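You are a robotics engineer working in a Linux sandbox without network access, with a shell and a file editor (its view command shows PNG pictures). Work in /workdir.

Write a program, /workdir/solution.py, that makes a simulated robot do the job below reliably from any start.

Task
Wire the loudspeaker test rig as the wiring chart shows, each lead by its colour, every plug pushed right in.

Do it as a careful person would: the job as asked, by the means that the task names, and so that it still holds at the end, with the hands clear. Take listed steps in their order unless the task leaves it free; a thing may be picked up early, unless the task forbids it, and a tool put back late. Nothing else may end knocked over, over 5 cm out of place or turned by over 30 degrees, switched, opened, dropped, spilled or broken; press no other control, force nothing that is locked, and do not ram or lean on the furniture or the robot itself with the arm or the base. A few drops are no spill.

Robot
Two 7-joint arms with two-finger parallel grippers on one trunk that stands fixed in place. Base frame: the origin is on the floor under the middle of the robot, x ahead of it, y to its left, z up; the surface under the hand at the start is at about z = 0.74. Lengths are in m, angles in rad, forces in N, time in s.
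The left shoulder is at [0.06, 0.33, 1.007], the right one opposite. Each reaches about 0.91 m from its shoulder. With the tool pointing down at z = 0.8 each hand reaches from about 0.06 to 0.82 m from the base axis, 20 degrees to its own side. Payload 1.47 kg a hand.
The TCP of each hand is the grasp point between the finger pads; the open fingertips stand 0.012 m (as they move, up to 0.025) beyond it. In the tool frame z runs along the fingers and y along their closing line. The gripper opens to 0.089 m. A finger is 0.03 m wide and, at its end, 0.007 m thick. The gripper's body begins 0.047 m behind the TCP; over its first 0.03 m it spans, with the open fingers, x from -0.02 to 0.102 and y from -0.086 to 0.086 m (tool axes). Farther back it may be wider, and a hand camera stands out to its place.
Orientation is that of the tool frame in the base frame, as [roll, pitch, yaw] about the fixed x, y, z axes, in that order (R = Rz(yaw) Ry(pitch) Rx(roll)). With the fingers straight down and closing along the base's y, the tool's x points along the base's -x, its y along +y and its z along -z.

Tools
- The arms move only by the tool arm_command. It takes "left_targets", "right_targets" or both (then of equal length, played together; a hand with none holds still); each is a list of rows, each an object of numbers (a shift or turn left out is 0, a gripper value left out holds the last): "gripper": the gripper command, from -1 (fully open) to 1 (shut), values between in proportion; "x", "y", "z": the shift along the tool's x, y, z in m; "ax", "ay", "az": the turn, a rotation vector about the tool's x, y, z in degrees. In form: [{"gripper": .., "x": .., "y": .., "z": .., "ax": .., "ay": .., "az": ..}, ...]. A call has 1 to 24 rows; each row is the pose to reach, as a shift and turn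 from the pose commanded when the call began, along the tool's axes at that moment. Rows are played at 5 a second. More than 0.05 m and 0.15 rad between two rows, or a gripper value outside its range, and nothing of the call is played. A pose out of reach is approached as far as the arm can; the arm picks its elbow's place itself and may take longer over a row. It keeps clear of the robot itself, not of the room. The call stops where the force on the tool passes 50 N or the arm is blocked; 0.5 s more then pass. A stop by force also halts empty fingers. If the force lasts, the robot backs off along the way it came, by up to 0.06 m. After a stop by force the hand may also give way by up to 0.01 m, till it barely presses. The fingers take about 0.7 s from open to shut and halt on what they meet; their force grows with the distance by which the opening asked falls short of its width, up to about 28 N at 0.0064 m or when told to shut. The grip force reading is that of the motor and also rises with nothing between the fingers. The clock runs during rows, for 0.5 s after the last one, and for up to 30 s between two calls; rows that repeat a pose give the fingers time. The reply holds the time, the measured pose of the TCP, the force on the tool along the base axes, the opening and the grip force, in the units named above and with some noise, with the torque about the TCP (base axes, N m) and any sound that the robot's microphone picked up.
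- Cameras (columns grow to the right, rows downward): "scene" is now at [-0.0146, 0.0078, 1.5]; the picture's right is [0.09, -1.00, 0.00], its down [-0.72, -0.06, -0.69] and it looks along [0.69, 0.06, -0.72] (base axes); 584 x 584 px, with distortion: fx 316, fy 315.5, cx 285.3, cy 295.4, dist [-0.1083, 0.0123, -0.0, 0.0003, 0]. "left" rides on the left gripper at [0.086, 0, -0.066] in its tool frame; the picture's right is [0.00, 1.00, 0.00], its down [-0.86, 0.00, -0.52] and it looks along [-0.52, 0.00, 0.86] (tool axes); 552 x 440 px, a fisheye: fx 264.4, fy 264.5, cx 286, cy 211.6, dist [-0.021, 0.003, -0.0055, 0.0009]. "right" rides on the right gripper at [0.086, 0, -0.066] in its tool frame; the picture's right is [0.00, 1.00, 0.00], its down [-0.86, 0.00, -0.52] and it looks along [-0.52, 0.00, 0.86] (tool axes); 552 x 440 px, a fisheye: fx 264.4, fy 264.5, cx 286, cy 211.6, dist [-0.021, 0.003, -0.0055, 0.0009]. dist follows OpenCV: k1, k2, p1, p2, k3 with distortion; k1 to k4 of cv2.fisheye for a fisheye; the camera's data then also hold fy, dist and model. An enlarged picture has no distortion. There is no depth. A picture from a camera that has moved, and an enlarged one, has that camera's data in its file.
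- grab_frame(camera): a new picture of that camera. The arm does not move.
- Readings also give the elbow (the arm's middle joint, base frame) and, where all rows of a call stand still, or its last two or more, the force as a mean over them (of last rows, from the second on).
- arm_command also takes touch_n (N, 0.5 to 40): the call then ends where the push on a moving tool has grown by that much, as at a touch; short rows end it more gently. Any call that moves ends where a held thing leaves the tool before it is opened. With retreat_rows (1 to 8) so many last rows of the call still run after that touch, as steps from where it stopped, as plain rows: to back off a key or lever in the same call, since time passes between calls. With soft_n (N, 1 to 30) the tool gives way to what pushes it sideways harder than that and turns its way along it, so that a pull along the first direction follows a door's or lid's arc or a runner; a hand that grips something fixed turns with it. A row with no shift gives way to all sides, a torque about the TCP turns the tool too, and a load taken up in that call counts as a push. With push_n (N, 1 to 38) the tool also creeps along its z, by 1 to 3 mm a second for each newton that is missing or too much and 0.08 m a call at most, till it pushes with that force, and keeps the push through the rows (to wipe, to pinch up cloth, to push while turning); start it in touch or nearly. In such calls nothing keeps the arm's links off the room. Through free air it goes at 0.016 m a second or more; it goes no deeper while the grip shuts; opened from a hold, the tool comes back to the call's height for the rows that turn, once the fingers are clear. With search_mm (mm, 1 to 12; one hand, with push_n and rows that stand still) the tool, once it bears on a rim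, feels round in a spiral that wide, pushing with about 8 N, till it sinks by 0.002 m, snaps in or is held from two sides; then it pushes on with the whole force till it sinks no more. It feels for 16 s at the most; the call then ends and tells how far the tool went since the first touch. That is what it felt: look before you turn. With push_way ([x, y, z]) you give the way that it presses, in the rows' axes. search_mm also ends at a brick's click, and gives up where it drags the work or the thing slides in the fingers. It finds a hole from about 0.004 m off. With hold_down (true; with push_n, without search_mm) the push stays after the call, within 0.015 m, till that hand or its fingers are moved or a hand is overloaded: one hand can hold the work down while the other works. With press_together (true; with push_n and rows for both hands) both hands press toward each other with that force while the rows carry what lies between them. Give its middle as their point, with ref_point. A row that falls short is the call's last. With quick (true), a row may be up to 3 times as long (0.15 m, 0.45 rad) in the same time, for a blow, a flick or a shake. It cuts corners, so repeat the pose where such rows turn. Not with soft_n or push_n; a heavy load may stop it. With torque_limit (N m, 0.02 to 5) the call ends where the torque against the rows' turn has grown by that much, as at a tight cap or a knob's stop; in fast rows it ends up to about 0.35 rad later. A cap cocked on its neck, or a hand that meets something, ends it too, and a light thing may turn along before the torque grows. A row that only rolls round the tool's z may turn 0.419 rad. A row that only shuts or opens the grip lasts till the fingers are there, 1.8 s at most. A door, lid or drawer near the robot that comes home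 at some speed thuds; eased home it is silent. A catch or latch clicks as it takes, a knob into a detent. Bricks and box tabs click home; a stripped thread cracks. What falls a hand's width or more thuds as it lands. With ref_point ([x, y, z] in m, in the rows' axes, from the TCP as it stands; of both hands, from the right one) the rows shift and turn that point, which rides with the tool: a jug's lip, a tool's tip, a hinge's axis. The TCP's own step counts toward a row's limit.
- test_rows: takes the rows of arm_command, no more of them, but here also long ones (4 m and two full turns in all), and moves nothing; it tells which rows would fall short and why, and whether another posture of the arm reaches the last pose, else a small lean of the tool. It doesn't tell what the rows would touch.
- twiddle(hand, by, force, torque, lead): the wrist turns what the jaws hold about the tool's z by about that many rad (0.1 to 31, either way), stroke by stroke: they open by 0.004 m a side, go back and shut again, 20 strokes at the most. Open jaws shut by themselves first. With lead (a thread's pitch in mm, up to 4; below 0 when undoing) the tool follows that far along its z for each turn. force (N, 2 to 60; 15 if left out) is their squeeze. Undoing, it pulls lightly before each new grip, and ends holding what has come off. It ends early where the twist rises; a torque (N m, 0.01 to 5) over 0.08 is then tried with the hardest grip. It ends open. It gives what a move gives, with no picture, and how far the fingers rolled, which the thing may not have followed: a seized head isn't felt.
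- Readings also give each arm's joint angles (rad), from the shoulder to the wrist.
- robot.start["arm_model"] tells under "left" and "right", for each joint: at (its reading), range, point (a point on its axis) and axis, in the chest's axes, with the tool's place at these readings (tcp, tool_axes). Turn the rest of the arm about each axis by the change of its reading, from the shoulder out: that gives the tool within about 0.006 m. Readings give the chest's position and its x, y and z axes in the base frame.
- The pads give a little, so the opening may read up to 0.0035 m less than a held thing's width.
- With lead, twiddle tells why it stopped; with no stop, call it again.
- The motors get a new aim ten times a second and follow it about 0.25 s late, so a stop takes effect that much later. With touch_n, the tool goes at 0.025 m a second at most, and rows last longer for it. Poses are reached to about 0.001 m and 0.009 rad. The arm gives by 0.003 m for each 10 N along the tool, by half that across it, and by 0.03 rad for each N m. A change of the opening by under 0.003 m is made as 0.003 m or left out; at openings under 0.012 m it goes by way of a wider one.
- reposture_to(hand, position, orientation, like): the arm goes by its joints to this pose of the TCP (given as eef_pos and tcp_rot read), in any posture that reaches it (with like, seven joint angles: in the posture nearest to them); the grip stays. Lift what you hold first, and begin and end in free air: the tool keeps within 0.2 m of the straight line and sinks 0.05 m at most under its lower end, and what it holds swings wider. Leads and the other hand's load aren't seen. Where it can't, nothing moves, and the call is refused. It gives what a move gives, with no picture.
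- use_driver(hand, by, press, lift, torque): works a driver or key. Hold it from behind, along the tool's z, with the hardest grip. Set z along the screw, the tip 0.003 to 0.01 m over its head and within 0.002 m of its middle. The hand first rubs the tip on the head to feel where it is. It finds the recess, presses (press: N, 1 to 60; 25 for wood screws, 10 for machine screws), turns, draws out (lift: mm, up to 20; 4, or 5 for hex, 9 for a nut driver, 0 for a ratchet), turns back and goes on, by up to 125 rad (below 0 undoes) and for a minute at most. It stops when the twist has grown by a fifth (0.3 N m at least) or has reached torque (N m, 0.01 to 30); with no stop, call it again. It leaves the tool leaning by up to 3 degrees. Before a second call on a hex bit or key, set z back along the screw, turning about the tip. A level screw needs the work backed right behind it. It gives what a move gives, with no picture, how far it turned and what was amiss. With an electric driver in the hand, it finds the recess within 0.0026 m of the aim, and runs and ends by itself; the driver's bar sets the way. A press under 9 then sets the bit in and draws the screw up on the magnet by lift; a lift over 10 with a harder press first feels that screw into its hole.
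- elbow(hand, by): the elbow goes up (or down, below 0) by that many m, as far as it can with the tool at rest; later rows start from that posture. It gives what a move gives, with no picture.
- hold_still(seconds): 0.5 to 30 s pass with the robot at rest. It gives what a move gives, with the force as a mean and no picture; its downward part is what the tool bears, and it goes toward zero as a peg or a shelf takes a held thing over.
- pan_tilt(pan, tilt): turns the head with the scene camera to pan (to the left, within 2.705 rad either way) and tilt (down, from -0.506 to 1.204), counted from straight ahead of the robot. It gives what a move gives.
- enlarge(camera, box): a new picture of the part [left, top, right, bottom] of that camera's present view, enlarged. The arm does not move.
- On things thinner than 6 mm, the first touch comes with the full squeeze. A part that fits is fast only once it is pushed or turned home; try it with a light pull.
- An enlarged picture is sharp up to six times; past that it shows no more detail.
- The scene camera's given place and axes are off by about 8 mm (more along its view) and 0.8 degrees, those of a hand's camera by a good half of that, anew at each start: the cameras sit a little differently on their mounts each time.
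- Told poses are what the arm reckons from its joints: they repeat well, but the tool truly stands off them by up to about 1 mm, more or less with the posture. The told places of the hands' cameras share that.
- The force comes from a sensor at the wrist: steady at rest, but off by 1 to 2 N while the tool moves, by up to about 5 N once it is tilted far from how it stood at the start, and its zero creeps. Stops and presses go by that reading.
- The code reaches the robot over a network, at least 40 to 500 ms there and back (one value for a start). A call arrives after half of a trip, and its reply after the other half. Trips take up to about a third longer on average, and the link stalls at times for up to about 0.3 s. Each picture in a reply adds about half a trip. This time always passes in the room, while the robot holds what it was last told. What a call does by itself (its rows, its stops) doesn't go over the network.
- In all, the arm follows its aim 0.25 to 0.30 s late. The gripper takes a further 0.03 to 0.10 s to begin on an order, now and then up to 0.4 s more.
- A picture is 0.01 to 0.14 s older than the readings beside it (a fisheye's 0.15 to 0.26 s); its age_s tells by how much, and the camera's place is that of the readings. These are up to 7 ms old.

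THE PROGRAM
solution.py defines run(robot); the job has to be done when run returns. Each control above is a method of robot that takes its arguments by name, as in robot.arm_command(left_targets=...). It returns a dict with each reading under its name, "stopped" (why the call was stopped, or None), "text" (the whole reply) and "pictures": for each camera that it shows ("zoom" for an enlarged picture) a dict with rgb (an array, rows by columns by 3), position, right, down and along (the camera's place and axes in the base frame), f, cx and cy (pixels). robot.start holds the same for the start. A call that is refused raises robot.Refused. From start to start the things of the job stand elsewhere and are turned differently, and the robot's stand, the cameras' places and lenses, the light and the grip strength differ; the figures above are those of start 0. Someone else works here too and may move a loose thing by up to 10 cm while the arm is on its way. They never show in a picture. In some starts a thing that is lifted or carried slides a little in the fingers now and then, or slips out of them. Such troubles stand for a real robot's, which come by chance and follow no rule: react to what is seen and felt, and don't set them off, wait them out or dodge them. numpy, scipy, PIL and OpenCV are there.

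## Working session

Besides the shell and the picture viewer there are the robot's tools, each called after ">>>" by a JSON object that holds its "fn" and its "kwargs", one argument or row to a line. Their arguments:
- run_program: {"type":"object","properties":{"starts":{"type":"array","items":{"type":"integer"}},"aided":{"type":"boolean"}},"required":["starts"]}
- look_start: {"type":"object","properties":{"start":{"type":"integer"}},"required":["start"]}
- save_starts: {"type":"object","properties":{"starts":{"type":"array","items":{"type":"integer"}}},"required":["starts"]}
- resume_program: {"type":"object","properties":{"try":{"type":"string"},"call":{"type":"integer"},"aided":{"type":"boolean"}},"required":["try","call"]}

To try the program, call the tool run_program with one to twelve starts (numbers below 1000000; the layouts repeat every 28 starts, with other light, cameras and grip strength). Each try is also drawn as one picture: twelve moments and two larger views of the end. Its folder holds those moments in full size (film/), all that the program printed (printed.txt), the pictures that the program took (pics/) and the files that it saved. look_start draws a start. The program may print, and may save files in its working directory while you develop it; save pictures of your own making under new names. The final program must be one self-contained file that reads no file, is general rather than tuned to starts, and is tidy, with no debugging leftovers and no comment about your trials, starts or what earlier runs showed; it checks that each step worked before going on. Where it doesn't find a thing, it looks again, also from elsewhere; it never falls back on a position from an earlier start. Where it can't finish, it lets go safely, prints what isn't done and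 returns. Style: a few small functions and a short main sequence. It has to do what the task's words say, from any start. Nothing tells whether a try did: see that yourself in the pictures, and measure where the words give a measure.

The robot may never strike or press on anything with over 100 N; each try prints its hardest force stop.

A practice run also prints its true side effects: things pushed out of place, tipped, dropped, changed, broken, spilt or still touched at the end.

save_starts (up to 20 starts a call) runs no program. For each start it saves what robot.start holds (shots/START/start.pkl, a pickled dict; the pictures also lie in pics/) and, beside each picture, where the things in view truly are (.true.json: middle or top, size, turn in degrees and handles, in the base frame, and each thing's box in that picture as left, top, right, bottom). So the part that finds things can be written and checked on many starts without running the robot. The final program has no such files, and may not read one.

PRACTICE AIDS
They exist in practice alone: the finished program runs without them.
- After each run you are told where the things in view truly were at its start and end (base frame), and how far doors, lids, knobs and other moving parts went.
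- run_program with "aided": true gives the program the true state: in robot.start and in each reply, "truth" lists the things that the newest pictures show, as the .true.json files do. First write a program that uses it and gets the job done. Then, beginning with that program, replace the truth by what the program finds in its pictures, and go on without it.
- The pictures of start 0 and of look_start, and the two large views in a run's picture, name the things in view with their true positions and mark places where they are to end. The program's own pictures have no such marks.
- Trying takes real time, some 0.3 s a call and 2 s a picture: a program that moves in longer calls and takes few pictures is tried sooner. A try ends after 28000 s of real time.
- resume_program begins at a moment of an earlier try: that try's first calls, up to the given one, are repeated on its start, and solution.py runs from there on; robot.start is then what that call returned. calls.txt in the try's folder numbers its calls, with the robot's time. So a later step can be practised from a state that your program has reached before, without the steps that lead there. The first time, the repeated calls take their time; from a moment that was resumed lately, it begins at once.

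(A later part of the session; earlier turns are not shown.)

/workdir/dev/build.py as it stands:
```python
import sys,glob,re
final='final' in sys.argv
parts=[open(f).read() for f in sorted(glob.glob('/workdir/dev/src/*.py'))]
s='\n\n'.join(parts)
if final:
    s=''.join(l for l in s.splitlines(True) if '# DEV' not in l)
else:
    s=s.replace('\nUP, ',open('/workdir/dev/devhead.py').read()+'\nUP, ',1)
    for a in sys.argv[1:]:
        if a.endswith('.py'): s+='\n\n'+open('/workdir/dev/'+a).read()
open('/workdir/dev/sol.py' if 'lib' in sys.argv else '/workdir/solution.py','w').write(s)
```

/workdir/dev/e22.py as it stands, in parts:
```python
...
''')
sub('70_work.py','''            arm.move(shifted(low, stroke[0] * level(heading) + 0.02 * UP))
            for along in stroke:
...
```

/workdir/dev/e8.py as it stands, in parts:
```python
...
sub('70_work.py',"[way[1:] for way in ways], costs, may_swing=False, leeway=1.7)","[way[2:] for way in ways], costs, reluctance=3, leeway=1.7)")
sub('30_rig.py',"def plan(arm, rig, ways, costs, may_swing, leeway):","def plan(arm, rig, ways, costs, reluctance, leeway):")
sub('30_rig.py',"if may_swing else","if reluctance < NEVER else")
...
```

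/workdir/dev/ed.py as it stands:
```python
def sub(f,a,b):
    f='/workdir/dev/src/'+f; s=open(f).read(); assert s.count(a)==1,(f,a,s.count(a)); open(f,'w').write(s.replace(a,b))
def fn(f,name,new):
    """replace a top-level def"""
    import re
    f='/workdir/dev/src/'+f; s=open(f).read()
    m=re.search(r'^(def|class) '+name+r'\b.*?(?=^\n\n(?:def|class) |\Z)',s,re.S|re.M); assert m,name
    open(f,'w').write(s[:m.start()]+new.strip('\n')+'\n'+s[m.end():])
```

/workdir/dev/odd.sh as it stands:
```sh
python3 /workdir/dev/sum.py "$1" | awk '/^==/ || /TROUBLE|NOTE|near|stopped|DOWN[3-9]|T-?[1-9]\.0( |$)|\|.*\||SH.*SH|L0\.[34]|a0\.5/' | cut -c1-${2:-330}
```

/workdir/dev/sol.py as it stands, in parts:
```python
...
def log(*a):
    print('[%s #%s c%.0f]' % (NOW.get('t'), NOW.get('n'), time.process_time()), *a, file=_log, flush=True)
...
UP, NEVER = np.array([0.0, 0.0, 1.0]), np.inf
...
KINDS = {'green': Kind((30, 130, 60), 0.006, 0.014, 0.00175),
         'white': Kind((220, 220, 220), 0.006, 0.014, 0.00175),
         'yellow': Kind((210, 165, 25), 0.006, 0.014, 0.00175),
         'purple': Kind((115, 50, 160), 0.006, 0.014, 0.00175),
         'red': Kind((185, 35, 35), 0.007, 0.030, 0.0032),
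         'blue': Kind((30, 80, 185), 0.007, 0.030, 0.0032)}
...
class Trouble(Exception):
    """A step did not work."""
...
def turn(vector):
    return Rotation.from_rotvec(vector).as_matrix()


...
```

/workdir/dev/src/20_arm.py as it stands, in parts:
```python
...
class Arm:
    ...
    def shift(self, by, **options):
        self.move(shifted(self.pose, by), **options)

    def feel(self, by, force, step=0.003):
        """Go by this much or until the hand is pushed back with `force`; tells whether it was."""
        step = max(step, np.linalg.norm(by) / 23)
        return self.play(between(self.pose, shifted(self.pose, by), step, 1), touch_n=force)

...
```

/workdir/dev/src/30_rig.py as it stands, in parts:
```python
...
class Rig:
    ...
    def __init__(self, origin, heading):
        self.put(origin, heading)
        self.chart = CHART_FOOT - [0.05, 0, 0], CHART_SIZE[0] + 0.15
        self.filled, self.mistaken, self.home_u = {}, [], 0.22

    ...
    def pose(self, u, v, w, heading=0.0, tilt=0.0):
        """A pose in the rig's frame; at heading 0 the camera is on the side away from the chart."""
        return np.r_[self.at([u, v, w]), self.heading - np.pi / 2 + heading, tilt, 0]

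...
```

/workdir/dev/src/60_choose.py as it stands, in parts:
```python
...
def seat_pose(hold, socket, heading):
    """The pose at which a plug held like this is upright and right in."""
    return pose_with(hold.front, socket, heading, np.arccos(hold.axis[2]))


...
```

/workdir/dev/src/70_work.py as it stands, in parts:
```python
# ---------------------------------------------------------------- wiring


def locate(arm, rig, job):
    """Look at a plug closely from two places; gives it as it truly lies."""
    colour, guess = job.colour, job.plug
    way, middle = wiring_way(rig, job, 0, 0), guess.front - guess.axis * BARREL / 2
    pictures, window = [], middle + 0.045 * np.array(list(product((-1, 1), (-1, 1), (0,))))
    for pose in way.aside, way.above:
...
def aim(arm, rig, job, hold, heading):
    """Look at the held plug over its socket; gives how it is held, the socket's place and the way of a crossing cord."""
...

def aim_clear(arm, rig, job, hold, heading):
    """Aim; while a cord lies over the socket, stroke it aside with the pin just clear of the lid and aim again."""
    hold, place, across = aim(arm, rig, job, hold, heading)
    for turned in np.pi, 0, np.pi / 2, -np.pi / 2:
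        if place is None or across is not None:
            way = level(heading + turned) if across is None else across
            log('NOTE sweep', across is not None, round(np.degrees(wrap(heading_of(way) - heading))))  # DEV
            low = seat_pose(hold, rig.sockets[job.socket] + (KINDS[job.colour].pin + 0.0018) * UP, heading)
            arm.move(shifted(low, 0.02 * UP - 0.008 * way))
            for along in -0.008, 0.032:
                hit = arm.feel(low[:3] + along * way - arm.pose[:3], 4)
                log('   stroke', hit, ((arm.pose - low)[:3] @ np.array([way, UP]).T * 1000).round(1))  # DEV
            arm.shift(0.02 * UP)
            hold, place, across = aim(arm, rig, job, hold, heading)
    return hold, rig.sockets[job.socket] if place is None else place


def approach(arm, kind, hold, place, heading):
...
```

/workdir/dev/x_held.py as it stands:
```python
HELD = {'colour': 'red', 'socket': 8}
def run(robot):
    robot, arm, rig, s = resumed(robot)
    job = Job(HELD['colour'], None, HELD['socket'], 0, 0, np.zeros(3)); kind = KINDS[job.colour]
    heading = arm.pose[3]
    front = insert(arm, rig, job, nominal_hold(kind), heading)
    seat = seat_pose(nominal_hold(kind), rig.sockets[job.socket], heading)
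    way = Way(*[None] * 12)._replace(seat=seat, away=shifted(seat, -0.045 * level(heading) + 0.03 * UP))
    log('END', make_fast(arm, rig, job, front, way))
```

View /workdir/view/a.png

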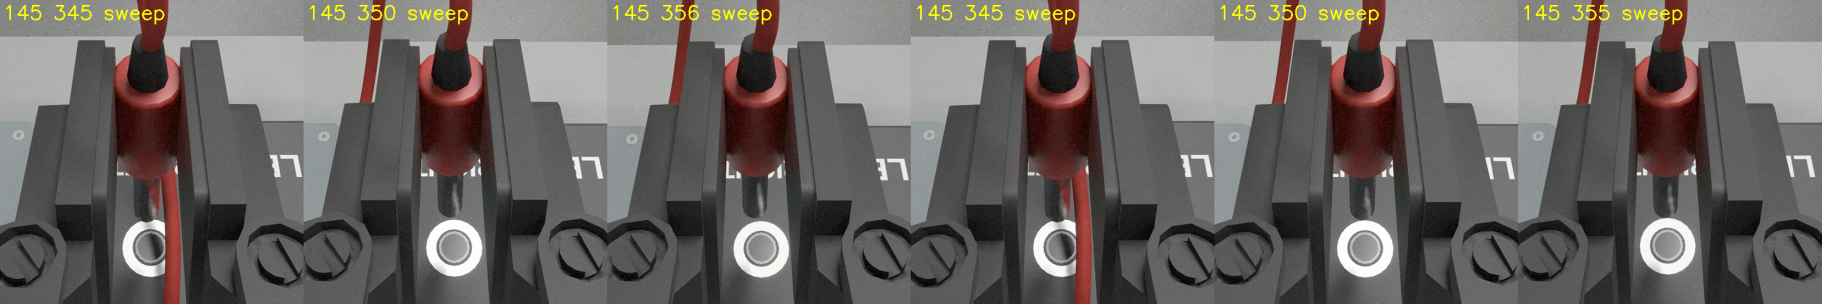

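```bash
cd /workdir/dev; cp old/v26/50_plugs.py old/v26/70_work.py src/ 2>/dev/null || ls old/v26; python3 - <<'E'
from ed import *
fn('70_work.py','aim_clear','''
def aim_clear(arm, rig, job, hold, heading):
    """Aim; while a cord lies over the socket, try one way after the other to get it off, and aim again."""
    hold, place = aim(arm, rig, job, hold, heading)
    for way in CLEARINGS:
        if place is None:
            log('NOTE sweep')  # DEV
            low = seat_pose(hold, rig.sockets[job.socket] + (KINDS[job.colour].pin + 0.0018) * UP, heading)[:3]
            for point in low + np.array(way) / 1000 @ turn(heading * UP).T:
                arm.feel(point - arm.pose[:3], 4)
            arm.shift(0.02 * UP)
            hold, place = aim(arm, rig, job, hold, heading)
    if place is None and job.socket not in rig.obscured:
        rig.obscured.append(job.socket)
        raise Trouble(f'a cord lies over socket {job.socket + 1}')
    return hold, rig.sockets[job.socket] if place is None else place
''')
sub('70_work.py','''# ---------------------------------------------------------------- wiring
''','''# ---------------------------------------------------------------- wiring

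# Ways for a held plug's pin to get a cord off a socket, in millimetres along the hand's heading, across it and up:
# strokes just clear of the lid, and lifts that let the plug's own cord swing aside.
CLEARINGS = [[(0, 0, 0), (-35, 0, 0), (25, 0, 0), (0, 0, 0)], [(0, 0, 80)], [(12, 0, 0), (-30, 0, 0)],
             [(0, 0, 0), (0, 14, 0), (0, -14, 0)], [(-12, 0, 0), (25, 0, 0)], [(0, 0, 110)]]

''')
sub('30_rig.py','self.filled, self.mistaken, self.home_u = {}, [], 0.22','self.filled, self.mistaken, self.obscured, self.home_u = {}, [], [], 0.22')
E
diff -r src old/v26 | head -60; python3 mkres.py 058_start145:223 n=1 x_held.py
```

```text
diff -r src/30_rig.py old/v26/30_rig.py
9c9
<         self.filled, self.mistaken, self.obscured, self.home_u = {}, [], [], 0.22
---
>         self.filled, self.mistaken, self.home_u = {}, [], 0.22
diff -r src/70_work.py old/v26/70_work.py
3,8d2
< # Ways for a held plug's pin to get a cord off a socket, in millimetres along the hand's heading, across it and up:
< # strokes just clear of the lid, and lifts that let the plug's own cord swing aside.
< CLEARINGS = [[(0, 0, 0), (-35, 0, 0), (25, 0, 0), (0, 0, 0)], [(0, 0, 80)], [(12, 0, 0), (-30, 0, 0)],
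<              [(0, 0, 0), (0, 14, 0), (0, -14, 0)], [(-12, 0, 0), (25, 0, 0)], [(0, 0, 110)]]
< 
< 
131c125
<     """Aim; while a cord lies over the socket, try one way after the other to get it off, and aim again."""
---
>     """Aim; while a cord lies over the socket, stroke it aside with the pin just clear of the lid and aim again."""
133c127
<     for way in CLEARINGS:
---
>     for stroke in (0, -0.035, 0.025, 0), (0.012, -0.03), (-0.012, 0.025):
136,138c130,133
<             low = seat_pose(hold, rig.sockets[job.socket] + (KINDS[job.colour].pin + 0.0018) * UP, heading)[:3]
<             for point in low + np.array(way) / 1000 @ turn(heading * UP).T:
<                 arm.feel(point - arm.pose[:3], 4)
---
>             low = seat_pose(hold, rig.sockets[job.socket] + (KINDS[job.colour].pin + 0.0018) * UP, heading)
>             arm.move(shifted(low, stroke[0] * level(heading) + 0.02 * UP))
>             for along in stroke:
>                 arm.feel(low[:3] + along * level(heading) - arm.pose[:3], 4)
141,143d135
<     if place is None and job.socket not in rig.obscured:
<         rig.obscured.append(job.socket)
<         raise Trouble(f'a cord lies over socket {job.socket + 1}')
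```

>>> {"fn": "resume_program", "kwargs": {
  "try": "058_start145",
  "call": 223,
  "aided": true
}}

```text
start 145: the program ran to its end; ended at 404 s after 46 calls; force stops 0; side effects: none; picture: runs/066_start145/film.png
truly, at the start (base frame, m): green lead middle [0.608, 0.08, 0.743]; green plug middle [0.415, 0.077, 0.746], turned -92.0 degrees; green plug middle [0.801, 0.085, 0.746], turned 93.0 degrees; white lead middle [0.475, 0.107, 0.743]; white plug middle [0.283, 0.1, 0.746], turned -90.0 degrees; white plug middle [0.668, 0.115, 0.746], turned 92.0 degrees; red lead middle [0.584, 0.143, 0.743]; red plug middle [0.383, 0.144, 0.747], turned -94.0 degrees; red plug middle [0.785, 0.142, 0.747], turned 92.0 degrees; yellow lead middle [0.523, 0.175, 0.743]; yellow plug middle [0.33, 0.175, 0.746], turned 102.0 degrees; yellow plug middle [0.716, 0.175, 0.746], turned 95.0 degrees; blue lead middle [0.547, 0.205, 0.743]; blue plug middle [0.346, 0.205, 0.747], turned -94.0 degrees; blue plug middle [0.748, 0.205, 0.747], turned 93.0 degrees; purple lead middle [0.523, 0.235, 0.743]
truly, at the end (base frame, m): green lead middle [0.424, -0.068, 0.873]; green plug middle [0.33, -0.033, 0.798], turned -126.0 degrees; green plug middle [0.528, -0.033, 0.798], turned 55.0 degrees; white lead middle [0.356, -0.083, 0.866]; white plug middle [0.296, -0.033, 0.798], turned -119.0 degrees; white plug middle [0.395, -0.033, 0.798], turned 123.0 degrees; red lead middle [0.653, -0.039, 0.784]; red plug middle [0.63, -0.033, 0.79], turned -93.0 degrees; yellow lead middle [0.523, 0.175, 0.743]; yellow plug middle [0.33, 0.175, 0.746], turned 126.0 degrees; blue lead middle [0.547, 0.205, 0.743]; blue plug middle [0.346, 0.205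, 0.747], turned -94.0 degrees; purple lead middle [0.523, 0.235, 0.743]; purple plug middle [0.33, 0.235, 0.746], turned 102.0 degrees; fan box middle [0.875, 0.07, 0.752], turned 90.0 degrees; charger box middle [0.875, -0.052, 0.758], turned 88.0 degrees
```

```bash
cd /workdir/dev; r=$(ls ../runs | tail -1); echo $r; grep -v ' \(move\|sight\|press\|eased\|lead\|swing\) ' ../runs/$r/log.txt | cut -c1-200
```

```text
066_start145
[345.4 #2 c1]   aim 0.82 [-18.7   0.1  25.5] lean 11.9 moved [-0.2  0.1 -0.4] ring 0.51 None 0.014
[345.4 #2 c1] NOTE sweep
[360.4 #9 c1]   aim 0.82 [-18.4  -0.   25.5] lean 11.9 moved [ 0.3 -0.2 -0.1] ring 0.56 [-0.2 -0.5] 0.014
[360.4 #9 c1] NOTE sweep
[368.2 #13 c2]   aim 0.87 [-18.8   0.   25.5] lean 11.8 moved [-0.4  0.   0. ] ring 0.93 [-0.8 -0.4] 0.014
[384.8 #28 c2]   enter touch 2.9 depth 20.9 False [-2.1  1.9 14.4]
[389.5 #32 c2]    relief 3 0.0072 [0.  0.  0.1]
[400.8 #43 c2]   shoulder True 0.0072 -0.3 [-3.7  2.8 35.1]
[403.7 #46 c2]   standing red -0.6 0.58
[403.7 #46 c2]   truth [0.0]
[403.7 #46 c2] END True
```

```bash
cd /workdir/dev; cp -r src old/v27; python3 build.py
```

```text
(no output)
```

>>> {"fn": "run_program", "kwargs": {
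  "starts": [168,170,177,179,180,183,186,188,189,190,191,193],
  "aided": true
}}

```text
start 168: the program ran to its end; ended at 921 s after 617 calls; force stops 0; side effects: none; picture: runs/067_start168/film.png
truly, at the start (base frame, m): green lead middle [0.629, -0.167, 0.743]; green plug middle [0.494, -0.029, 0.746], turned -138.0 degrees; green plug middle [0.765, -0.304, 0.746], turned 47.0 degrees; white lead middle [0.643, -0.131, 0.743]; white plug middle [0.509, 0.008, 0.746], turned -139.0 degrees; white plug middle [0.778, -0.27, 0.746], turned 46.0 degrees; red lead middle [0.666, -0.108, 0.743]; red plug middle [0.524, 0.035, 0.747], turned -138.0 degrees; red plug middle [0.808, -0.25, 0.747], turned 47.0 degrees; yellow lead middle [0.67, -0.07, 0.743]; yellow plug middle [0.534, 0.067, 0.746], turned 57.0 degrees; yellow plug middle [0.807, -0.206, 0.746], turned 50.0 degrees; blue lead middle [0.758, -0.092, 0.743]; blue plug middle [0.609, 0.043, 0.747], turned -135.0 degrees; blue plug middle [0.908, -0.226, 0.747], turned 50.0 degrees; purple lead middle [0.687, 0.034, 0.743]
truly, at the end (base frame, m): green lead middle [0.445, -0.189, 0.852]; green plug middle [0.387, -0.08, 0.798], turned -81.0 degrees; green plug middle [0.526, -0.22, 0.798], turned -88.0 degrees; white lead middle [0.43, -0.103, 0.821]; white plug middle [0.363, -0.056, 0.798], turned -81.0 degrees; white plug middle [0.433, -0.126, 0.798], turned -61.0 degrees; red lead middle [0.621, -0.379, 0.84]; red plug middle [0.599, -0.292, 0.79], turned 37.0 degrees; red plug middle [0.693, -0.386, 0.79], turned -26.0 degrees; yellow lead middle [0.535, -0.26, 0.865]; yellow plug middle [0.456, -0.15, 0.798], turned -112.0 degrees; yellow plug middle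 [0.645, -0.338, 0.798], turned 134.0 degrees; blue lead middle [0.631, -0.357, 0.849]; blue plug middle [0.575, -0.268, 0.79], turned -111.0 degrees; blue plug middle [0.669, -0.362, 0.79], turned -132.0 degrees; purple lead middle [0.519, -0.234, 0.895]
All plugs are in.

start 170: the program ran to its end; ended at 759 s after 581 calls; force stops 0; side effects: none; picture: runs/067_start170/film.png
truly, at the start (base frame, m): green lead middle [0.568, 0.123, 0.743]; green plug middle [0.376, 0.116, 0.746], turned -91.0 degrees; green plug middle [0.761, 0.131, 0.746], turned 94.0 degrees; white lead middle [0.501, 0.141, 0.743]; white plug middle [0.308, 0.134, 0.746], turned -91.0 degrees; white plug middle [0.693, 0.149, 0.746], turned 94.0 degrees; red lead middle [0.558, 0.189, 0.743]; red plug middle [0.357, 0.191, 0.747], turned -94.0 degrees; red plug middle [0.759, 0.187, 0.747], turned 92.0 degrees; yellow lead middle [0.523, 0.225, 0.743]; yellow plug middle [0.33, 0.225, 0.746], turned 102.0 degrees; yellow plug middle [0.716, 0.225, 0.746], turned 96.0 degrees; blue lead middle [0.561, 0.26, 0.743]; blue plug middle [0.36, 0.26, 0.747], turned -93.0 degrees; blue plug middle [0.762, 0.262, 0.747], turned 93.0 degrees; purple lead middle [0.517, 0.299, 0.743]
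truly, at the end (base frame, m): green lead middle [0.422, -0.029, 0.852]; green plug middle [0.33, 0.017, 0.798], turned -124.0 degrees; green plug middle [0.528, 0.017, 0.798], turned 39.0 degrees; white lead middle [0.354, -0.028, 0.877]; white plug middle [0.296, 0.017, 0.798], turned -103.0 degrees; white plug middle [0.395, 0.017, 0.798], turned 88.0 degrees; red lead middle [0.696, -0.026, 0.88]; red plug middle [0.63, 0.017, 0.79], turned -91.0 degrees; red plug middle [0.763, 0.017, 0.79], turned 44.0 degrees; yellow lead middle [0.563, -0.003, 0.859]; yellow plug middle [0.429, 0.017, 0.798], turned -107.0 degrees; yellow plug middle [0.695, 0.017, 0.798], turned 111.0 degrees; blue lead middle [0.674, -0.012, 0.89]; blue plug middle [0.596, 0.017, 0.79], turned -91.0 degrees; blue plug middle [0.729, 0.017, 0.79], turned 115.0 degrees; purple lead middle [0.493, -0.015, 0.887]
All plugs are in.

start 177: the program ran to its end; ended at 767 s after 576 calls; force stops 0; side effects: none; picture: runs/067_start177/film.png
truly, at the start (base frame, m): green lead middle [0.636, 0.23, 0.744]; green plug middle [0.451, 0.275, 0.746], turned -106.0 degrees; white lead middle [0.534, 0.234, 0.743]; white plug middle [0.342, 0.223, 0.746], turned -98.0 degrees; white plug middle [0.727, 0.249, 0.746], turned 95.0 degrees; red lead middle [0.631, 0.279, 0.743]; red plug middle [0.431, 0.293, 0.747], turned -96.0 degrees; red plug middle [0.832, 0.266, 0.747], turned 88.0 degrees; yellow lead middle [0.573, 0.325, 0.743]; yellow plug middle [0.38, 0.325, 0.746], turned 102.0 degrees; yellow plug middle [0.766, 0.325, 0.746], turned 95.0 degrees; blue lead middle [0.597, 0.355, 0.743]; blue plug middle [0.396, 0.355, 0.747], turned -94.0 degrees;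 blue plug middle [0.798, 0.355, 0.747], turned 93.0 degrees; purple lead middle [0.573, 0.385, 0.743]; purple plug middle [0.38, 0.385, 0.746], turned 102.0 degrees
truly, at the end (base frame, m): green lead middle [0.472, 0.084, 0.879]; green plug middle [0.38, 0.117, 0.798], turned -132.0 degrees; green plug middle [0.578, 0.117, 0.798], turned 86.0 degrees; white lead middle [0.407, 0.083, 0.887]; white plug middle [0.346, 0.117, 0.798], turned -102.0 degrees; white plug middle [0.445, 0.117, 0.798], turned 134.0 degrees; red lead middle [0.737, 0.073, 0.876]; red plug middle [0.68, 0.117, 0.79], turned -76.0 degrees; red plug middle [0.813, 0.117, 0.79], turned 4.0 degrees; yellow lead middle [0.614, 0.098, 0.861]; yellow plug middle [0.479, 0.117, 0.798], turned -103.0 degrees; yellow plug middle [0.745, 0.117, 0.798], turned 107.0 degrees; blue lead middle [0.722, 0.089, 0.891]; blue plug middle [0.646, 0.117, 0.79], turned -92.0 degrees; blue plug middle [0.779, 0.117, 0.79], turned 113.0 degrees; purple lead middle [0.604, 0.115, 0.851]
All plugs are in.

start 179: the program ran to its end; ended at 907 s after 582 calls; force stops 0; side effects: none; picture: runs/067_start179/film.png
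truly, at the start (base frame, m): green lead middle [0.613, 0.219, 0.743]; green plug middle [0.42, 0.226, 0.746], turned -94.0 degrees; green plug middle [0.806, 0.214, 0.746], turned 90.0 degrees; white lead middle [0.534, 0.244, 0.743]; white plug middle [0.341, 0.228, 0.746], turned -88.0 degrees; white plug middle [0.726, 0.261, 0.746], turned 97.0 degrees; red lead middle [0.597, 0.295, 0.743]; red plug middle [0.396, 0.295, 0.747], turned -93.0 degrees; red plug middle [0.798, 0.295, 0.747], turned 92.0 degrees; yellow lead middle [0.573, 0.325, 0.743]; yellow plug middle [0.38, 0.325, 0.746], turned 102.0 degrees; yellow plug middle [0.766, 0.325, 0.746], turned 95.0 degrees; blue lead middle [0.628, 0.355, 0.743]; blue plug middle [0.427, 0.354, 0.747], turned -93.0 degrees; blue plug middle [0.829, 0.357, 0.747], turned 93.0 degrees; purple lead middle [0.573, 0.385, 0.743]
truly, at the end (base frame, m): green lead middle [0.473, 0.081, 0.871]; green plug middle [0.38, 0.117, 0.798], turned -68.0 degrees; green plug middle [0.578, 0.117, 0.798], turned 77.0 degrees; white lead middle [0.409, 0.086, 0.889]; white plug middle [0.346, 0.117, 0.798], turned -103.0 degrees; white plug middle [0.445, 0.117, 0.798], turned 143.0 degrees; red lead middle [0.734, 0.071, 0.871]; red plug middle [0.68, 0.117, 0.79], turned -77.0 degrees; red plug middle [0.813, 0.117, 0.79], turned -16.0 degrees; yellow lead middle [0.612, 0.096, 0.86]; yellow plug middle [0.479, 0.117, 0.798], turned -102.0 degrees; yellow plug middle [0.745, 0.117, 0.798], turned 105.0 degrees; blue lead middle [0.723, 0.088, 0.89]; blue plug middle [0.646, 0.117, 0.79], turned -91.0 degrees; blue plug middle [0.779, 0.117, 0.79], turned 113.0 degrees; purple lead middle [0.576, 0.084, 0.889]
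All plugs are in.

start 180: the program ran to its end; ended at 1055 s after 600 calls; force stops 0; side effects: none; picture: runs/067_start180/film.png
truly, at the start (base frame, m): green lead middle [0.607, 0.081, 0.743]; green plug middle [0.414, 0.081, 0.746], turned -92.0 degrees; green plug middle [0.8, 0.084, 0.746], turned 92.0 degrees; white lead middle [0.524, 0.096, 0.743]; white plug middle [0.331, 0.088, 0.746], turned -90.0 degrees; white plug middle [0.717, 0.106, 0.746], turned 95.0 degrees; red lead middle [0.6, 0.14, 0.743]; red plug middle [0.399, 0.132, 0.747], turned -91.0 degrees; red plug middle [0.801, 0.149, 0.747], turned 95.0 degrees; yellow lead middle [0.523, 0.175, 0.743]; yellow plug middle [0.33, 0.175, 0.746], turned 102.0 degrees; yellow plug middle [0.716, 0.175, 0.746], turned 95.0 degrees; blue lead middle [0.481, 0.215, 0.743]; blue plug middle [0.28, 0.223, 0.747], turned -95.0 degrees; blue plug middle [0.682, 0.208, 0.747], turned 90.0 degrees; purple lead middle [0.637, 0.251, 0.743]
truly, at the end (base frame, m): green lead middle [0.429, -0.074, 0.866]; green plug middle [0.33, -0.033, 0.798], turned -58.0 degrees; green plug middle [0.528, -0.033, 0.798], turned 105.0 degrees; white lead middle [0.357, -0.065, 0.888]; white plug middle [0.296, -0.033, 0.798], turned -118.0 degrees; white plug middle [0.395, -0.033, 0.798], turned 148.0 degrees; red lead middle [0.691, -0.075, 0.879]; red plug middle [0.63, -0.033, 0.79], turned -91.0 degrees; red plug middle [0.763, -0.033, 0.79], turned 42.0 degrees; yellow lead middle [0.562, -0.057, 0.863]; yellow plug middle [0.429, -0.033, 0.798], turned -102.0 degrees; yellow plug middle [0.695, -0.033, 0.798], turned 112.0 degrees; blue lead middle [0.675, -0.063, 0.888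]; blue plug middle [0.596, -0.033, 0.79], turned -91.0 degrees; blue plug middle [0.729, -0.033, 0.79], turned 116.0 degrees; purple lead middle [0.557, -0.045, 0.863]
All plugs are in.

start 183: the program ran to its end; ended at 808 s after 603 calls; force stops 0; side effects: none; picture: runs/067_start183/film.png
truly, at the start (base frame, m): green lead middle [0.595, 0.253, 0.743]; green plug middle [0.402, 0.243, 0.746], turned -85.0 degrees; green plug middle [0.787, 0.261, 0.746], turned 95.0 degrees; white lead middle [0.506, 0.232, 0.743]; white plug middle [0.315, 0.217, 0.746], turned 97.0 degrees; white plug middle [0.691, 0.277, 0.746], turned -58.0 degrees; red lead middle [0.56, 0.286, 0.743]; red plug middle [0.359, 0.279, 0.747], turned -93.0 degrees; red plug middle [0.761, 0.293, 0.747], turned 95.0 degrees; yellow lead middle [0.523, 0.325, 0.743]; yellow plug middle [0.33, 0.325, 0.746], turned 102.0 degrees; yellow plug middle [0.716, 0.325, 0.746], turned 95.0 degrees; blue lead middle [0.547, 0.355, 0.743]; blue plug middle [0.346, 0.355, 0.747], turned -94.0 degrees; blue plug middle [0.748, 0.355, 0.747], turned 93.0 degrees; purple lead middle [0.523, 0.385, 0.743]
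truly, at the end (base frame, m): green lead middle [0.435, 0.077, 0.874]; green plug middle [0.33, 0.117, 0.798], turned -103.0 degrees; green plug middle [0.528, 0.117, 0.798], turned 134.0 degrees; white lead middle [0.345, 0.065, 0.869]; white plug middle [0.296, 0.117, 0.798], turned -108.0 degrees; white plug middle [0.395, 0.117, 0.798], turned 53.0 degrees; red lead middle [0.697, 0.079, 0.884]; red plug middle [0.63, 0.117, 0.79], turned -91.0 degrees; red plug middle [0.763, 0.117, 0.79], turned 76.0 degrees; yellow lead middle [0.565, 0.103, 0.861]; yellow plug middle [0.429, 0.117, 0.798], turned -102.0 degrees; yellow plug middle [0.695, 0.117, 0.798], turned 114.0 degrees; blue lead middle [0.673, 0.09, 0.891]; blue plug middle [0.596, 0.117, 0.79], turned -91.0 degrees; blue plug middle [0.729, 0.117, 0.79], turned 117.0 degrees; purple lead middle [0.553, 0.113, 0.848]
All plugs are in.

start 186: the program ran to its end; ended at 780 s after 561 calls; force stops 0; side effects: none; picture: runs/067_start186/film.png
truly, at the start (base frame, m): green lead middle [0.502, -0.246, 0.743]; green plug middle [0.368, -0.107, 0.746], turned -138.0 degrees; green plug middle [0.637, -0.384, 0.746], turned 46.0 degrees; white lead middle [0.521, -0.218, 0.743]; white plug middle [0.385, -0.081, 0.746], turned -138.0 degrees; white plug middle [0.658, -0.354, 0.746], turned 47.0 degrees; red lead middle [0.56, -0.214, 0.743]; red plug middle [0.418, -0.071, 0.747], turned -138.0 degrees; red plug middle [0.702, -0.356, 0.747], turned 47.0 degrees; yellow lead middle [0.548, -0.159, 0.743]; yellow plug middle [0.411, -0.023, 0.746], turned 58.0 degrees; yellow plug middle [0.685, -0.295, 0.746], turned 52.0 degrees; blue lead middle [0.602, -0.172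, 0.743]; blue plug middle [0.46, -0.029, 0.747], turned -139.0 degrees; blue plug middle [0.745, -0.313, 0.747], turned 48.0 degrees; purple lead middle [0.606, -0.133, 0.743]
truly, at the end (base frame, m): green lead middle [0.328, -0.29, 0.856]; green plug middle [0.281, -0.186, 0.798], turned -121.0 degrees; green plug middle [0.421, -0.326, 0.798], turned -68.0 degrees; white lead middle [0.304, -0.218, 0.825]; white plug middle [0.257, -0.162, 0.798], turned -86.0 degrees; white plug middle [0.327, -0.232, 0.798], turned -79.0 degrees; red lead middle [0.515, -0.478, 0.881]; red plug middle [0.493, -0.398, 0.79], turned -120.0 degrees; red plug middle [0.587, -0.492, 0.79], turned 43.0 degrees; yellow lead middle [0.437, -0.363, 0.868]; yellow plug middle [0.351, -0.256, 0.798], turned -119.0 degrees; yellow plug middle [0.539, -0.444, 0.798], turned 99.0 degrees; blue lead middle [0.51, -0.445, 0.894]; blue plug middle [0.469, -0.374, 0.79], turned -121.0 degrees; blue plug middle [0.563, -0.468, 0.79], turned 62.0 degrees; purple lead middle [0.416, -0.347, 0.891]
All plugs are in.

start 188: the program ran to its end; ended at 824 s after 605 calls; force stops 0; side effects: none; picture: runs/067_start188/film.png
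truly, at the start (base frame, m): green lead middle [0.605, 0.222, 0.743]; green plug middle [0.416, 0.187, 0.748], turned -78.0 degrees; green plug middle [0.796, 0.252, 0.746], turned 98.0 degrees; white lead middle [0.513, 0.248, 0.743]; white plug middle [0.321, 0.242, 0.746], turned -91.0 degrees; white plug middle [0.707, 0.254, 0.746], turned 94.0 degrees; red lead middle [0.547, 0.292, 0.743]; red plug middle [0.346, 0.293, 0.747], turned -93.0 degrees; red plug middle [0.748, 0.291, 0.747], turned 92.0 degrees; yellow lead middle [0.523, 0.325, 0.743]; yellow plug middle [0.33, 0.325, 0.746], turned 102.0 degrees; yellow plug middle [0.716, 0.325, 0.746], turned 95.0 degrees; blue lead middle [0.547, 0.355, 0.743]; blue plug middle [0.346, 0.355, 0.747], turned -94.0 degrees; blue plug middle [0.748, 0.355, 0.747], turned 93.0 degrees; purple lead middle [0.536, 0.39, 0.743]
truly, at the end (base frame, m): green lead middle [0.448, 0.12, 0.825]; green plug middle [0.33, 0.117, 0.798], turned -162.0 degrees; green plug middle [0.528, 0.117, 0.798], turned 117.0 degrees; white lead middle [0.348, 0.062, 0.865]; white plug middle [0.296, 0.117, 0.798], turned -123.0 degrees; white plug middle [0.395, 0.117, 0.798], turned 96.0 degrees; red lead middle [0.696, 0.071, 0.876]; red plug middle [0.63, 0.117, 0.79], turned -91.0 degrees; red plug middle [0.763, 0.117, 0.79], turned 38.0 degrees; yellow lead middle [0.565, 0.095, 0.854]; yellow plug middle [0.429, 0.117, 0.798], turned -103.0 degrees; yellow plug middle [0.695, 0.117, 0.798], turned 120.0 degrees; blue lead middle [0.675, 0.084, 0.887]; blue plug middle [0.596, 0.117, 0.79], turned -92.0 degrees; blue plug middle [0.729, 0.117, 0.79], turned 115.0 degrees; purple lead middle [0.525, 0.085, 0.891]
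Not done: no plug is right in at socket 5.

start 189: the program ran to its end; ended at 783 s after 584 calls; force stops 0; side effects: none; picture: runs/067_start189/film.png
truly, at the start (base frame, m): green lead middle [0.486, 0.072, 0.743]; green plug middle [0.294, 0.084, 0.746], turned -96.0 degrees; green plug middle [0.679, 0.063, 0.746], turned 89.0 degrees; white lead middle [0.52, 0.111, 0.743]; white plug middle [0.327, 0.113, 0.746], turned -93.0 degrees; white plug middle [0.713, 0.11, 0.746], turned 92.0 degrees; red lead middle [0.556, 0.143, 0.743]; red plug middle [0.355, 0.144, 0.747], turned -93.0 degrees; red plug middle [0.757, 0.143, 0.747], turned 92.0 degrees; yellow lead middle [0.523, 0.175, 0.743]; yellow plug middle [0.33, 0.175, 0.746], turned 102.0 degrees; yellow plug middle [0.716, 0.175, 0.746], turned 96.0 degrees; blue lead middle [0.578, 0.207, 0.743]; blue plug middle [0.377, 0.209, 0.747], turned -94.0 degrees; blue plug middle [0.779, 0.207, 0.747], turned 92.0 degrees; purple lead middle [0.524, 0.251, 0.743]
truly, at the end (base frame, m): green lead middle [0.42, -0.065, 0.878]; green plug middle [0.33, -0.033, 0.798], turned 170.0 degrees; green plug middle [0.528, -0.033, 0.798], turned 93.0 degrees; white lead middle [0.355, -0.074, 0.881]; white plug middle [0.296, -0.033, 0.798], turned -113.0 degrees; white plug middle [0.395, -0.033, 0.798], turned 121.0 degrees; red lead middle [0.69, -0.073, 0.882]; red plug middle [0.63, -0.033, 0.79], turned -91.0 degrees; red plug middle [0.763, -0.033, 0.79], turned 24.0 degrees; yellow lead middle [0.564, -0.049, 0.864]; yellow plug middle [0.429, -0.033, 0.798], turned -102.0 degrees; yellow plug middle [0.695, -0.033, 0.798], turned 113.0 degrees; blue lead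 middle [0.674, -0.057, 0.893]; blue plug middle [0.596, -0.033, 0.79], turned -88.0 degrees; blue plug middle [0.729, -0.033, 0.79], turned 114.0 degrees; purple lead middle [0.532, -0.059, 0.891]
All plugs are in.

start 190: the program ran to its end; ended at 864 s after 623 calls; force stops 0; side effects: none; picture: runs/067_start190/film.png
truly, at the start (base frame, m): green lead middle [0.562, 0.065, 0.743]; green plug middle [0.373, 0.036, 0.748], turned -74.0 degrees; green plug middle [0.754, 0.064, 0.746], turned 88.0 degrees; white lead middle [0.46, 0.092, 0.743]; white plug middle [0.268, 0.085, 0.746], turned -87.0 degrees; white plug middle [0.653, 0.099, 0.746], turned 94.0 degrees; red lead middle [0.58, 0.151, 0.743]; red plug middle [0.378, 0.148, 0.747], turned -92.0 degrees; red plug middle [0.78, 0.154, 0.747], turned 93.0 degrees; yellow lead middle [0.489, 0.174, 0.743]; yellow plug middle [0.296, 0.174, 0.746], turned 103.0 degrees; yellow plug middle [0.682, 0.175, 0.746], turned 97.0 degrees; blue lead middle [0.547, 0.205, 0.743]; blue plug middle [0.346, 0.205, 0.747], turned -94.0 degrees; blue plug middle [0.748, 0.205, 0.747], turned 93.0 degrees; purple lead middle [0.52, 0.236, 0.743]
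truly, at the end (base frame, m): green lead middle [0.446, -0.041, 0.829]; green plug middle [0.33, -0.033, 0.798], turned -155.0 degrees; green plug middle [0.528, -0.033, 0.798], turned 109.0 degrees; white lead middle [0.347, -0.091, 0.842]; white plug middle [0.296, -0.033, 0.798], turned -124.0 degrees; white plug middle [0.395, -0.033, 0.798], turned 48.0 degrees; red lead middle [0.685, -0.084, 0.866]; red plug middle [0.63, -0.033, 0.79], turned -144.0 degrees; red plug middle [0.763, -0.033, 0.79], turned 120.0 degrees; yellow lead middle [0.563, -0.055, 0.862]; yellow plug middle [0.429, -0.033, 0.798], turned -102.0 degrees; yellow plug middle [0.695, -0.033, 0.798], turned 114.0 degrees; blue lead middle [0.677, -0.064, 0.887]; blue plug middle [0.596, -0.033, 0.79], turned -91.0 degrees; blue plug middle [0.729, -0.033, 0.79], turned 112.0 degrees; purple lead middle [0.537, -0.074, 0.853]
All plugs are in.

start 191: the program ran to its end; ended at 826 s after 573 calls; force stops 0; side effects: none; picture: runs/067_start191/film.png
truly, at the start (base frame, m): green lead middle [0.529, 0.151, 0.746]; green plug middle [0.34, 0.186, 0.746], turned -97.0 degrees; green plug middle [0.721, 0.144, 0.746], turned 92.0 degrees; white lead middle [0.618, 0.148, 0.744]; white plug middle [0.43, 0.159, 0.746], turned 70.0 degrees; red lead middle [0.597, 0.248, 0.743]; red plug middle [0.396, 0.235, 0.747], turned -89.0 degrees; red plug middle [0.797, 0.261, 0.747], turned 96.0 degrees; yellow lead middle [0.523, 0.275, 0.743]; yellow plug middle [0.33, 0.275, 0.746], turned 102.0 degrees; yellow plug middle [0.716, 0.275, 0.746], turned 96.0 degrees; blue lead middle [0.547, 0.305, 0.743]; blue plug middle [0.346, 0.305, 0.747], turned -94.0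 degrees; blue plug middle [0.748, 0.305, 0.747], turned 93.0 degrees; purple lead middle [0.523, 0.335, 0.743]; purple plug middle [0.33, 0.335, 0.746], turned 102.0 degrees
truly, at the end (base frame, m): green lead middle [0.415, 0.025, 0.844]; green plug middle [0.33, 0.067, 0.798], turned 177.0 degrees; green plug middle [0.528, 0.067, 0.798], turned 45.0 degrees; white lead middle [0.354, 0.028, 0.884]; white plug middle [0.296, 0.067, 0.798], turned -103.0 degrees; white plug middle [0.395, 0.067, 0.798], turned 102.0 degrees; red lead middle [0.699, 0.027, 0.882]; red plug middle [0.63, 0.067, 0.79], turned -90.0 degrees; red plug middle [0.763, 0.067, 0.79], turned 77.0 degrees; yellow lead middle [0.564, 0.044, 0.864]; yellow plug middle [0.429, 0.067, 0.798], turned -100.0 degrees; yellow plug middle [0.695, 0.067, 0.798], turned 121.0 degrees; blue lead middle [0.677, 0.037, 0.888]; blue plug middle [0.596, 0.067, 0.79], turned -88.0 degrees; blue plug middle [0.729, 0.067, 0.79], turned 114.0 degrees; purple lead middle [0.543, 0.03, 0.86]
All plugs are in.

start 193: the program ran to its end; ended at 766 s after 578 calls; force stops 0; side effects: none; picture: runs/067_start193/film.png
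truly, at the start (base frame, m): green lead middle [0.555, 0.133, 0.743]; green plug middle [0.362, 0.131, 0.746], turned -92.0 degrees; green plug middle [0.748, 0.136, 0.746], turned 93.0 degrees; white lead middle [0.523, 0.165, 0.743]; white plug middle [0.33, 0.165, 0.746], turned -93.0 degrees; white plug middle [0.716, 0.166, 0.746], turned 92.0 degrees; red lead middle [0.547, 0.195, 0.743]; red plug middle [0.346, 0.195, 0.747], turned -93.0 degrees; red plug middle [0.748, 0.196, 0.747], turned 92.0 degrees; yellow lead middle [0.523, 0.225, 0.743]; yellow plug middle [0.33, 0.225, 0.746], turned 102.0 degrees; yellow plug middle [0.716, 0.225, 0.746], turned 96.0 degrees; blue lead middle [0.547, 0.255, 0.743]; blue plug middle [0.346, 0.255, 0.747], turned -94.0 degrees; blue plug middle [0.748, 0.255, 0.747], turned 93.0 degrees; purple lead middle [0.523, 0.285, 0.743]
truly, at the end (base frame, m): green lead middle [0.429, -0.03, 0.859]; green plug middle [0.33, 0.017, 0.798], turned -123.0 degrees; green plug middle [0.528, 0.017, 0.798], turned 100.0 degrees; white lead middle [0.356, -0.019, 0.887]; white plug middle [0.296, 0.017, 0.798], turned -106.0 degrees; white plug middle [0.395, 0.017, 0.798], turned 120.0 degrees; red lead middle [0.7, -0.021, 0.884]; red plug middle [0.63, 0.017, 0.79], turned -73.0 degrees; red plug middle [0.763, 0.017, 0.79], turned 76.0 degrees; yellow lead middle [0.564, -0.005, 0.863]; yellow plug middle [0.429, 0.017, 0.798], turned -104.0 degrees; yellow plug middle [0.695, 0.017, 0.798], turned 111.0 degrees; blue lead middle [0.674, -0.011, 0.89]; blue plug middle [0.596, 0.017, 0.79], turned -91.0 degrees; blue plug middle [0.729, 0.017, 0.79], turned 117.0 degrees; purple lead middle [0.56, 0.007, 0.863]
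All plugs are in.
```

```bash
cd /workdir/dev; sh odd.sh '067*' 420; grep -v ' \(move\|sight\|press\|eased\|lead\|swing\|found\) ' ../runs/067_start188/log.txt | cut -c1-200 | awk '/>> purple/{f=1} f' | head -60
```

```text
== 067_start168
#451 blue [362 236] s10 REV L0.69 h110 d-1 H180 | a0.64 l1.7 r0.91 #465 NOTE sweep | a0.69 l9.1 r0.91 #472 NOTE sweep | a0.7 l9.3 r0.33 #476 NOTE sweep | a0.71 l10.2 r0.59 #481 NOTE sweep | a0.71 l9.5 r0.65 #487 NOTE sweep | a0.74 l8.6 r0.93 #492 NOTE sweep | a0.65 l9.1 r0.93 e4.2/21.0F SHT0.3/34.2 S0.6/0.62 T0.0
== 067_start170
== 067_start177
== 067_start179
== 067_start180
#497 purple [139 252] s4>[358 197] L0.67 h-171 d0 H-15 | a0.78 l13.3 r0.93 e1.1/8.7F SHT3.2/32.1 S0.4/0.73 T SHF-1.4/37.6 S0.0/0.74 T
== 067_start183
#28 white [7 96] s0 tow [-39 132 200]>[206 181] L0.71 h-174 d2 H-30 | a0.73 l13.0 r0.92 e2.0/9.8F SHT2.3/33.1 S0.0/0.69 T0.0 SHF-0.2/35.2 S-0.6/0.73 T0.0
#201 red [59 163] s8>[461 175] L0.72 h-178 d0 H0 | a0.86 l12.3 r0.94 e2.3/29.5T SHF2.4/32.4 S-1.6/0.55 T0.0 SHF-0.3/36.2 S-1.0/0.53 T0.0
#443 blue [416 215] s10 tow [-13 0 100] L0.67 h98 d-1 H15 | a0.77 l12.3 r0.94 e2.4/18.6F SHT2.2/32.2 S-2.8/0.53 T0.0 SHF-0.7/34.8 S-0.6/0.75 T0.0
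#507 purple [23 267] s4>[345 209] L0.65 h180 d1 H-15 | a0.78 l12.6 r0.94 e1.0/13.7T SHF2.0/32.6 S-0.2/0.75 T SHF-0.5/38. S-0.4/0.74 T
== 067_start186
#27 green [29 117] s1 tow [-80 140 0]>[280 121] L0.6 h179 d0 H15 | a0.74 l7.9 r0.48 #40 NOTE sweep | a0.75 l8.0 r0.85 e6.2/12.6F R9 SHT-0.6/41.7 S-0.4/0.6 T0.0
#129 white [21 147] s0 tow [-80 80 80]>[239 135] L0.71 h180 d2 H45 | a0.73 l12.4 r0.96 e2.4/8.2F SHT0.0/36.6 S-1.2/0.46 T0.0 #165(near 0.0 dq 1.28)
#171 white [265 151] s2 REV tow [-56 0 100] L0.69 h40 d2 H210 | a0.57 l11.5 r0.91 e6.7/13.0F SHT-0.3/39.6 S-0.8/0.77 T0.0
== 067_start188
#483 purple [35 271] s4 roll003>[347 208] L0.64 h-180 d0 H-15 | a0.78 l12.5 r0.85 e4.4/10.4F SHF1.1/37.8 S2.6/0.47 T SHF1.3/36.9 S2.4/0.79 T SHT0.3/38.8 S1.8/0.67 T SHF0.5/39.7 S2.6/0.8 T #557 TROUBLE the purple plug is not right in its socket
== 067_start189
== 067_start190
#111 green [473 95] s5 tow [0 140 200]>[240 141] L0.51 h-4 d3 H15 DOWN2.4 DOWN2.6 DOWN2.6 #127 NOTE something lay in the way beside the green plug 0.0184 #128 TROUBLE something lay in the way beside the green plug pull clear left 0.012 [0. 15. 0.] [-0.23
#148 red [491 187] s11>[235 128] L0.6 h1 d0 H30 | a0.78 l11.5 r0.94 e3.2/17.7F #193 {'stopped': 'stopped in row 2 (left hand): the arm was blocked; the commanded pose is now the me SHT-0.4/30. S-0.4/0.72 T0.0
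#252 green [469 109] s5 tow [0 140 200]>[239 149] L0.48 h1 d-1 H15 | a0.78 l11.4 r0.92 e-1.0/4.1F SHT-0.5/32.6 S1.0/0.66 T0.0
== 067_start191
== 067_start193
#483 purple [21 267] s4>[343 211] L0.67 h-180 d0 H-15 | a0.78 l12.6 r0.54 #495 NOTE sweep | a0.78 l12.5 r0.71 e2.4/9.1F SHT-0.3/35.1 S0.2/0.68 T
[666.4 #483 c75] >> purple [ 35. 271.] socket 4  roll0.03 tow [0. 0. 0.] trail [347. 208.]
[673.8 #487 c76]   located 0.64 [ 35.5984 271.3282   6.2822] head -180 dip 0 moved [ 0.599   0.3272 -1.7178]
[673.8 #487 c76]   plan 0.53 4 of 16  {7: 0.2}
[673.8 #487 c76]   way heading -15 bend -0.5
[680.0 #490 c76]   down True high -0.5 [-1.6  0.2 -0.2]
[681.1 #491 c76]   gripped 0.0118 27.8 [-1.2 -0.2 -0.4]
[690.3 #495 c77]   aim 0.78 [-18.2   0.2  26.2] lean 12.5 moved [ 0.2  0.2 -0.3] ring 0.85 [0.3 0.2] 0.0118
[703.0 #506 c77]   enter touch 4.4 depth 10.4 False [ 0.   1.2 14.2]
[707.9 #510 c77]    relief 3 0.0067 [ 1.1 -0.3  1.3]
[716.5 #518 c77]   shoulder False 0.0067 1.1 [-1.7  0.9 37.8]
[719.0 #521 c77]   standing purple 2.6 0.47
[719.0 #521 c77]   truth []
[722.0 #523 c77]    relief 3 0.0078 [ 0.5 -0.3  0.2]
[728.3 #529 c77]   shoulder False 0.0078 1.3 [-1.1  1.5 36.9]
[731.3 #532 c77]   standing purple 2.4 0.79
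[731.3 #532 c77]   truth []
[734.5 #534 c77]    relief 3 0.0078 [-0.1  0.  -0.1]
[742.0 #541 c77]   shoulder True 0.0078 0.3 [-1.2  0.5 38.8]
[744.9 #544 c77]   standing purple 1.8 0.67
[744.9 #544 c77]   truth []
[747.9 #546 c77]    relief 3 0.0078 [-0.4 -0.5  0.6]
[755.4 #553 c77]   shoulder False 0.0078 0.5 [-1.5  1.1 39.7]
[757.9 #556 c77]   standing purple 2.6 0.8
[757.9 #556 c77]   truth []
[761.4 #557 c77] TROUBLE the purple plug is not right in its socket
[761.4 #557 c77]   plan 0.01 0 of 1  {}
[762.9 #561 c78]   jobs [(3.0, 'p', 350, 6, 0.0, ''), (4.0, 'p', 350, 6, 0.0, ''), (5.0, 'p', 350, 6, 0.0, '')]
[762.9 #561 c78]   plan 3.24 7 of 48  {16: 0.2}
[762.9 #561 c78] >> purple [350. 214.] socket 6   tow [-92.   0. 100.] trail 
[768.0 #565 c79]   located 0.59 [349.5073 213.4169   6.3096] head 69 dip 0 moved [-0.8511 -0.5159 -1.6904]
[768.0 #565 c79]   plan 0.24 7 of 16  {16: 0.2}
[770.1 #566 c79]   way heading 0 bend 0.3
[775.2 #569 c79]   down True high -1.0 [-1.3 -0.7  0.6]
[776.5 #570 c79]   gripped 0.0118 27.8 [-1.3 -0.7  0.1]
[784.1 #574 c80]   aim 0.78 [-18.6  -0.   25.8] lean 12.7 moved [ 0.6 -0.  -0.2] ring 0.94 [-0.   0.3] 0.0115
[794.7 #583 c80]   enter touch -2.4 depth 9.6 False [-1.2  0.2 11.4]
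[798.1 #586 c80]    relief 3 0.007 [ 0.2 -0.2  0.2]
[806.6 #594 c80]   shoulder True 0.007 -1.2 [-1.1  0.3 33. ]
[809.6 #597 c80]   standing purple 1.0 0.75
[809.6 #597 c80]   truth []
[812.9 #598 c80]   plan 0.01 0 of 1  {}
[814.4 #599 c80] END [0, 1, 2, 3, 5, 6, 7, 8, 9, 10, 11]
[814.4 #599 c80]   plan 0.03 0 of 1  {}
[819.3 #602 c80]   plan 0.01 0 of 1  {}
```

```bash
cd /workdir/dev; cat t11.py; python3 t11.py 5 0.65 067_start188:aim:680:700 067_start188:seat:700:760 067_start188:end:0:2000 067_start188:survey:660:670
```

```text
from t4 import *
import sys
# usage: cols scale run:tag:t0:t1 ...
ims=[]
for a in sys.argv[3:]:
    r,tag,t0,t1=a.split(':')
    for f in files(f'{r}/d*_{tag}.pkl'):
        d=load(f)
        if not float(t0)<=d['t']<=float(t1): continue
        for p in d['pictures'][-1:] if tag!='survey' else d['pictures']:
            im=np.uint8(255*(p['rgb']/255)**0.75)
            if 'seen' in d: s=d['seen']; draw(p,d['colour'],Plug(d['tcp']+d['axes']@s['front'],d['axes']@s['axis']),im)
            if 'plug' in d: draw(p,d['colour'],Plug(**d['plug']),im)
            if 'height' in d: draw(p,d['colour'],Plug(d['socket']+d['height']*UP,-UP),im)
            cv2.putText(im,r[4:]+' '+f.split('/')[-1][5:-4]+' %.0f'%d['t'],(5,25),0,0.8,(255,255,0),2); ims.append(im)
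cam.save('../view/a.png',mont(ims,int(sys.argv[1]),float(sys.argv[2])))
```

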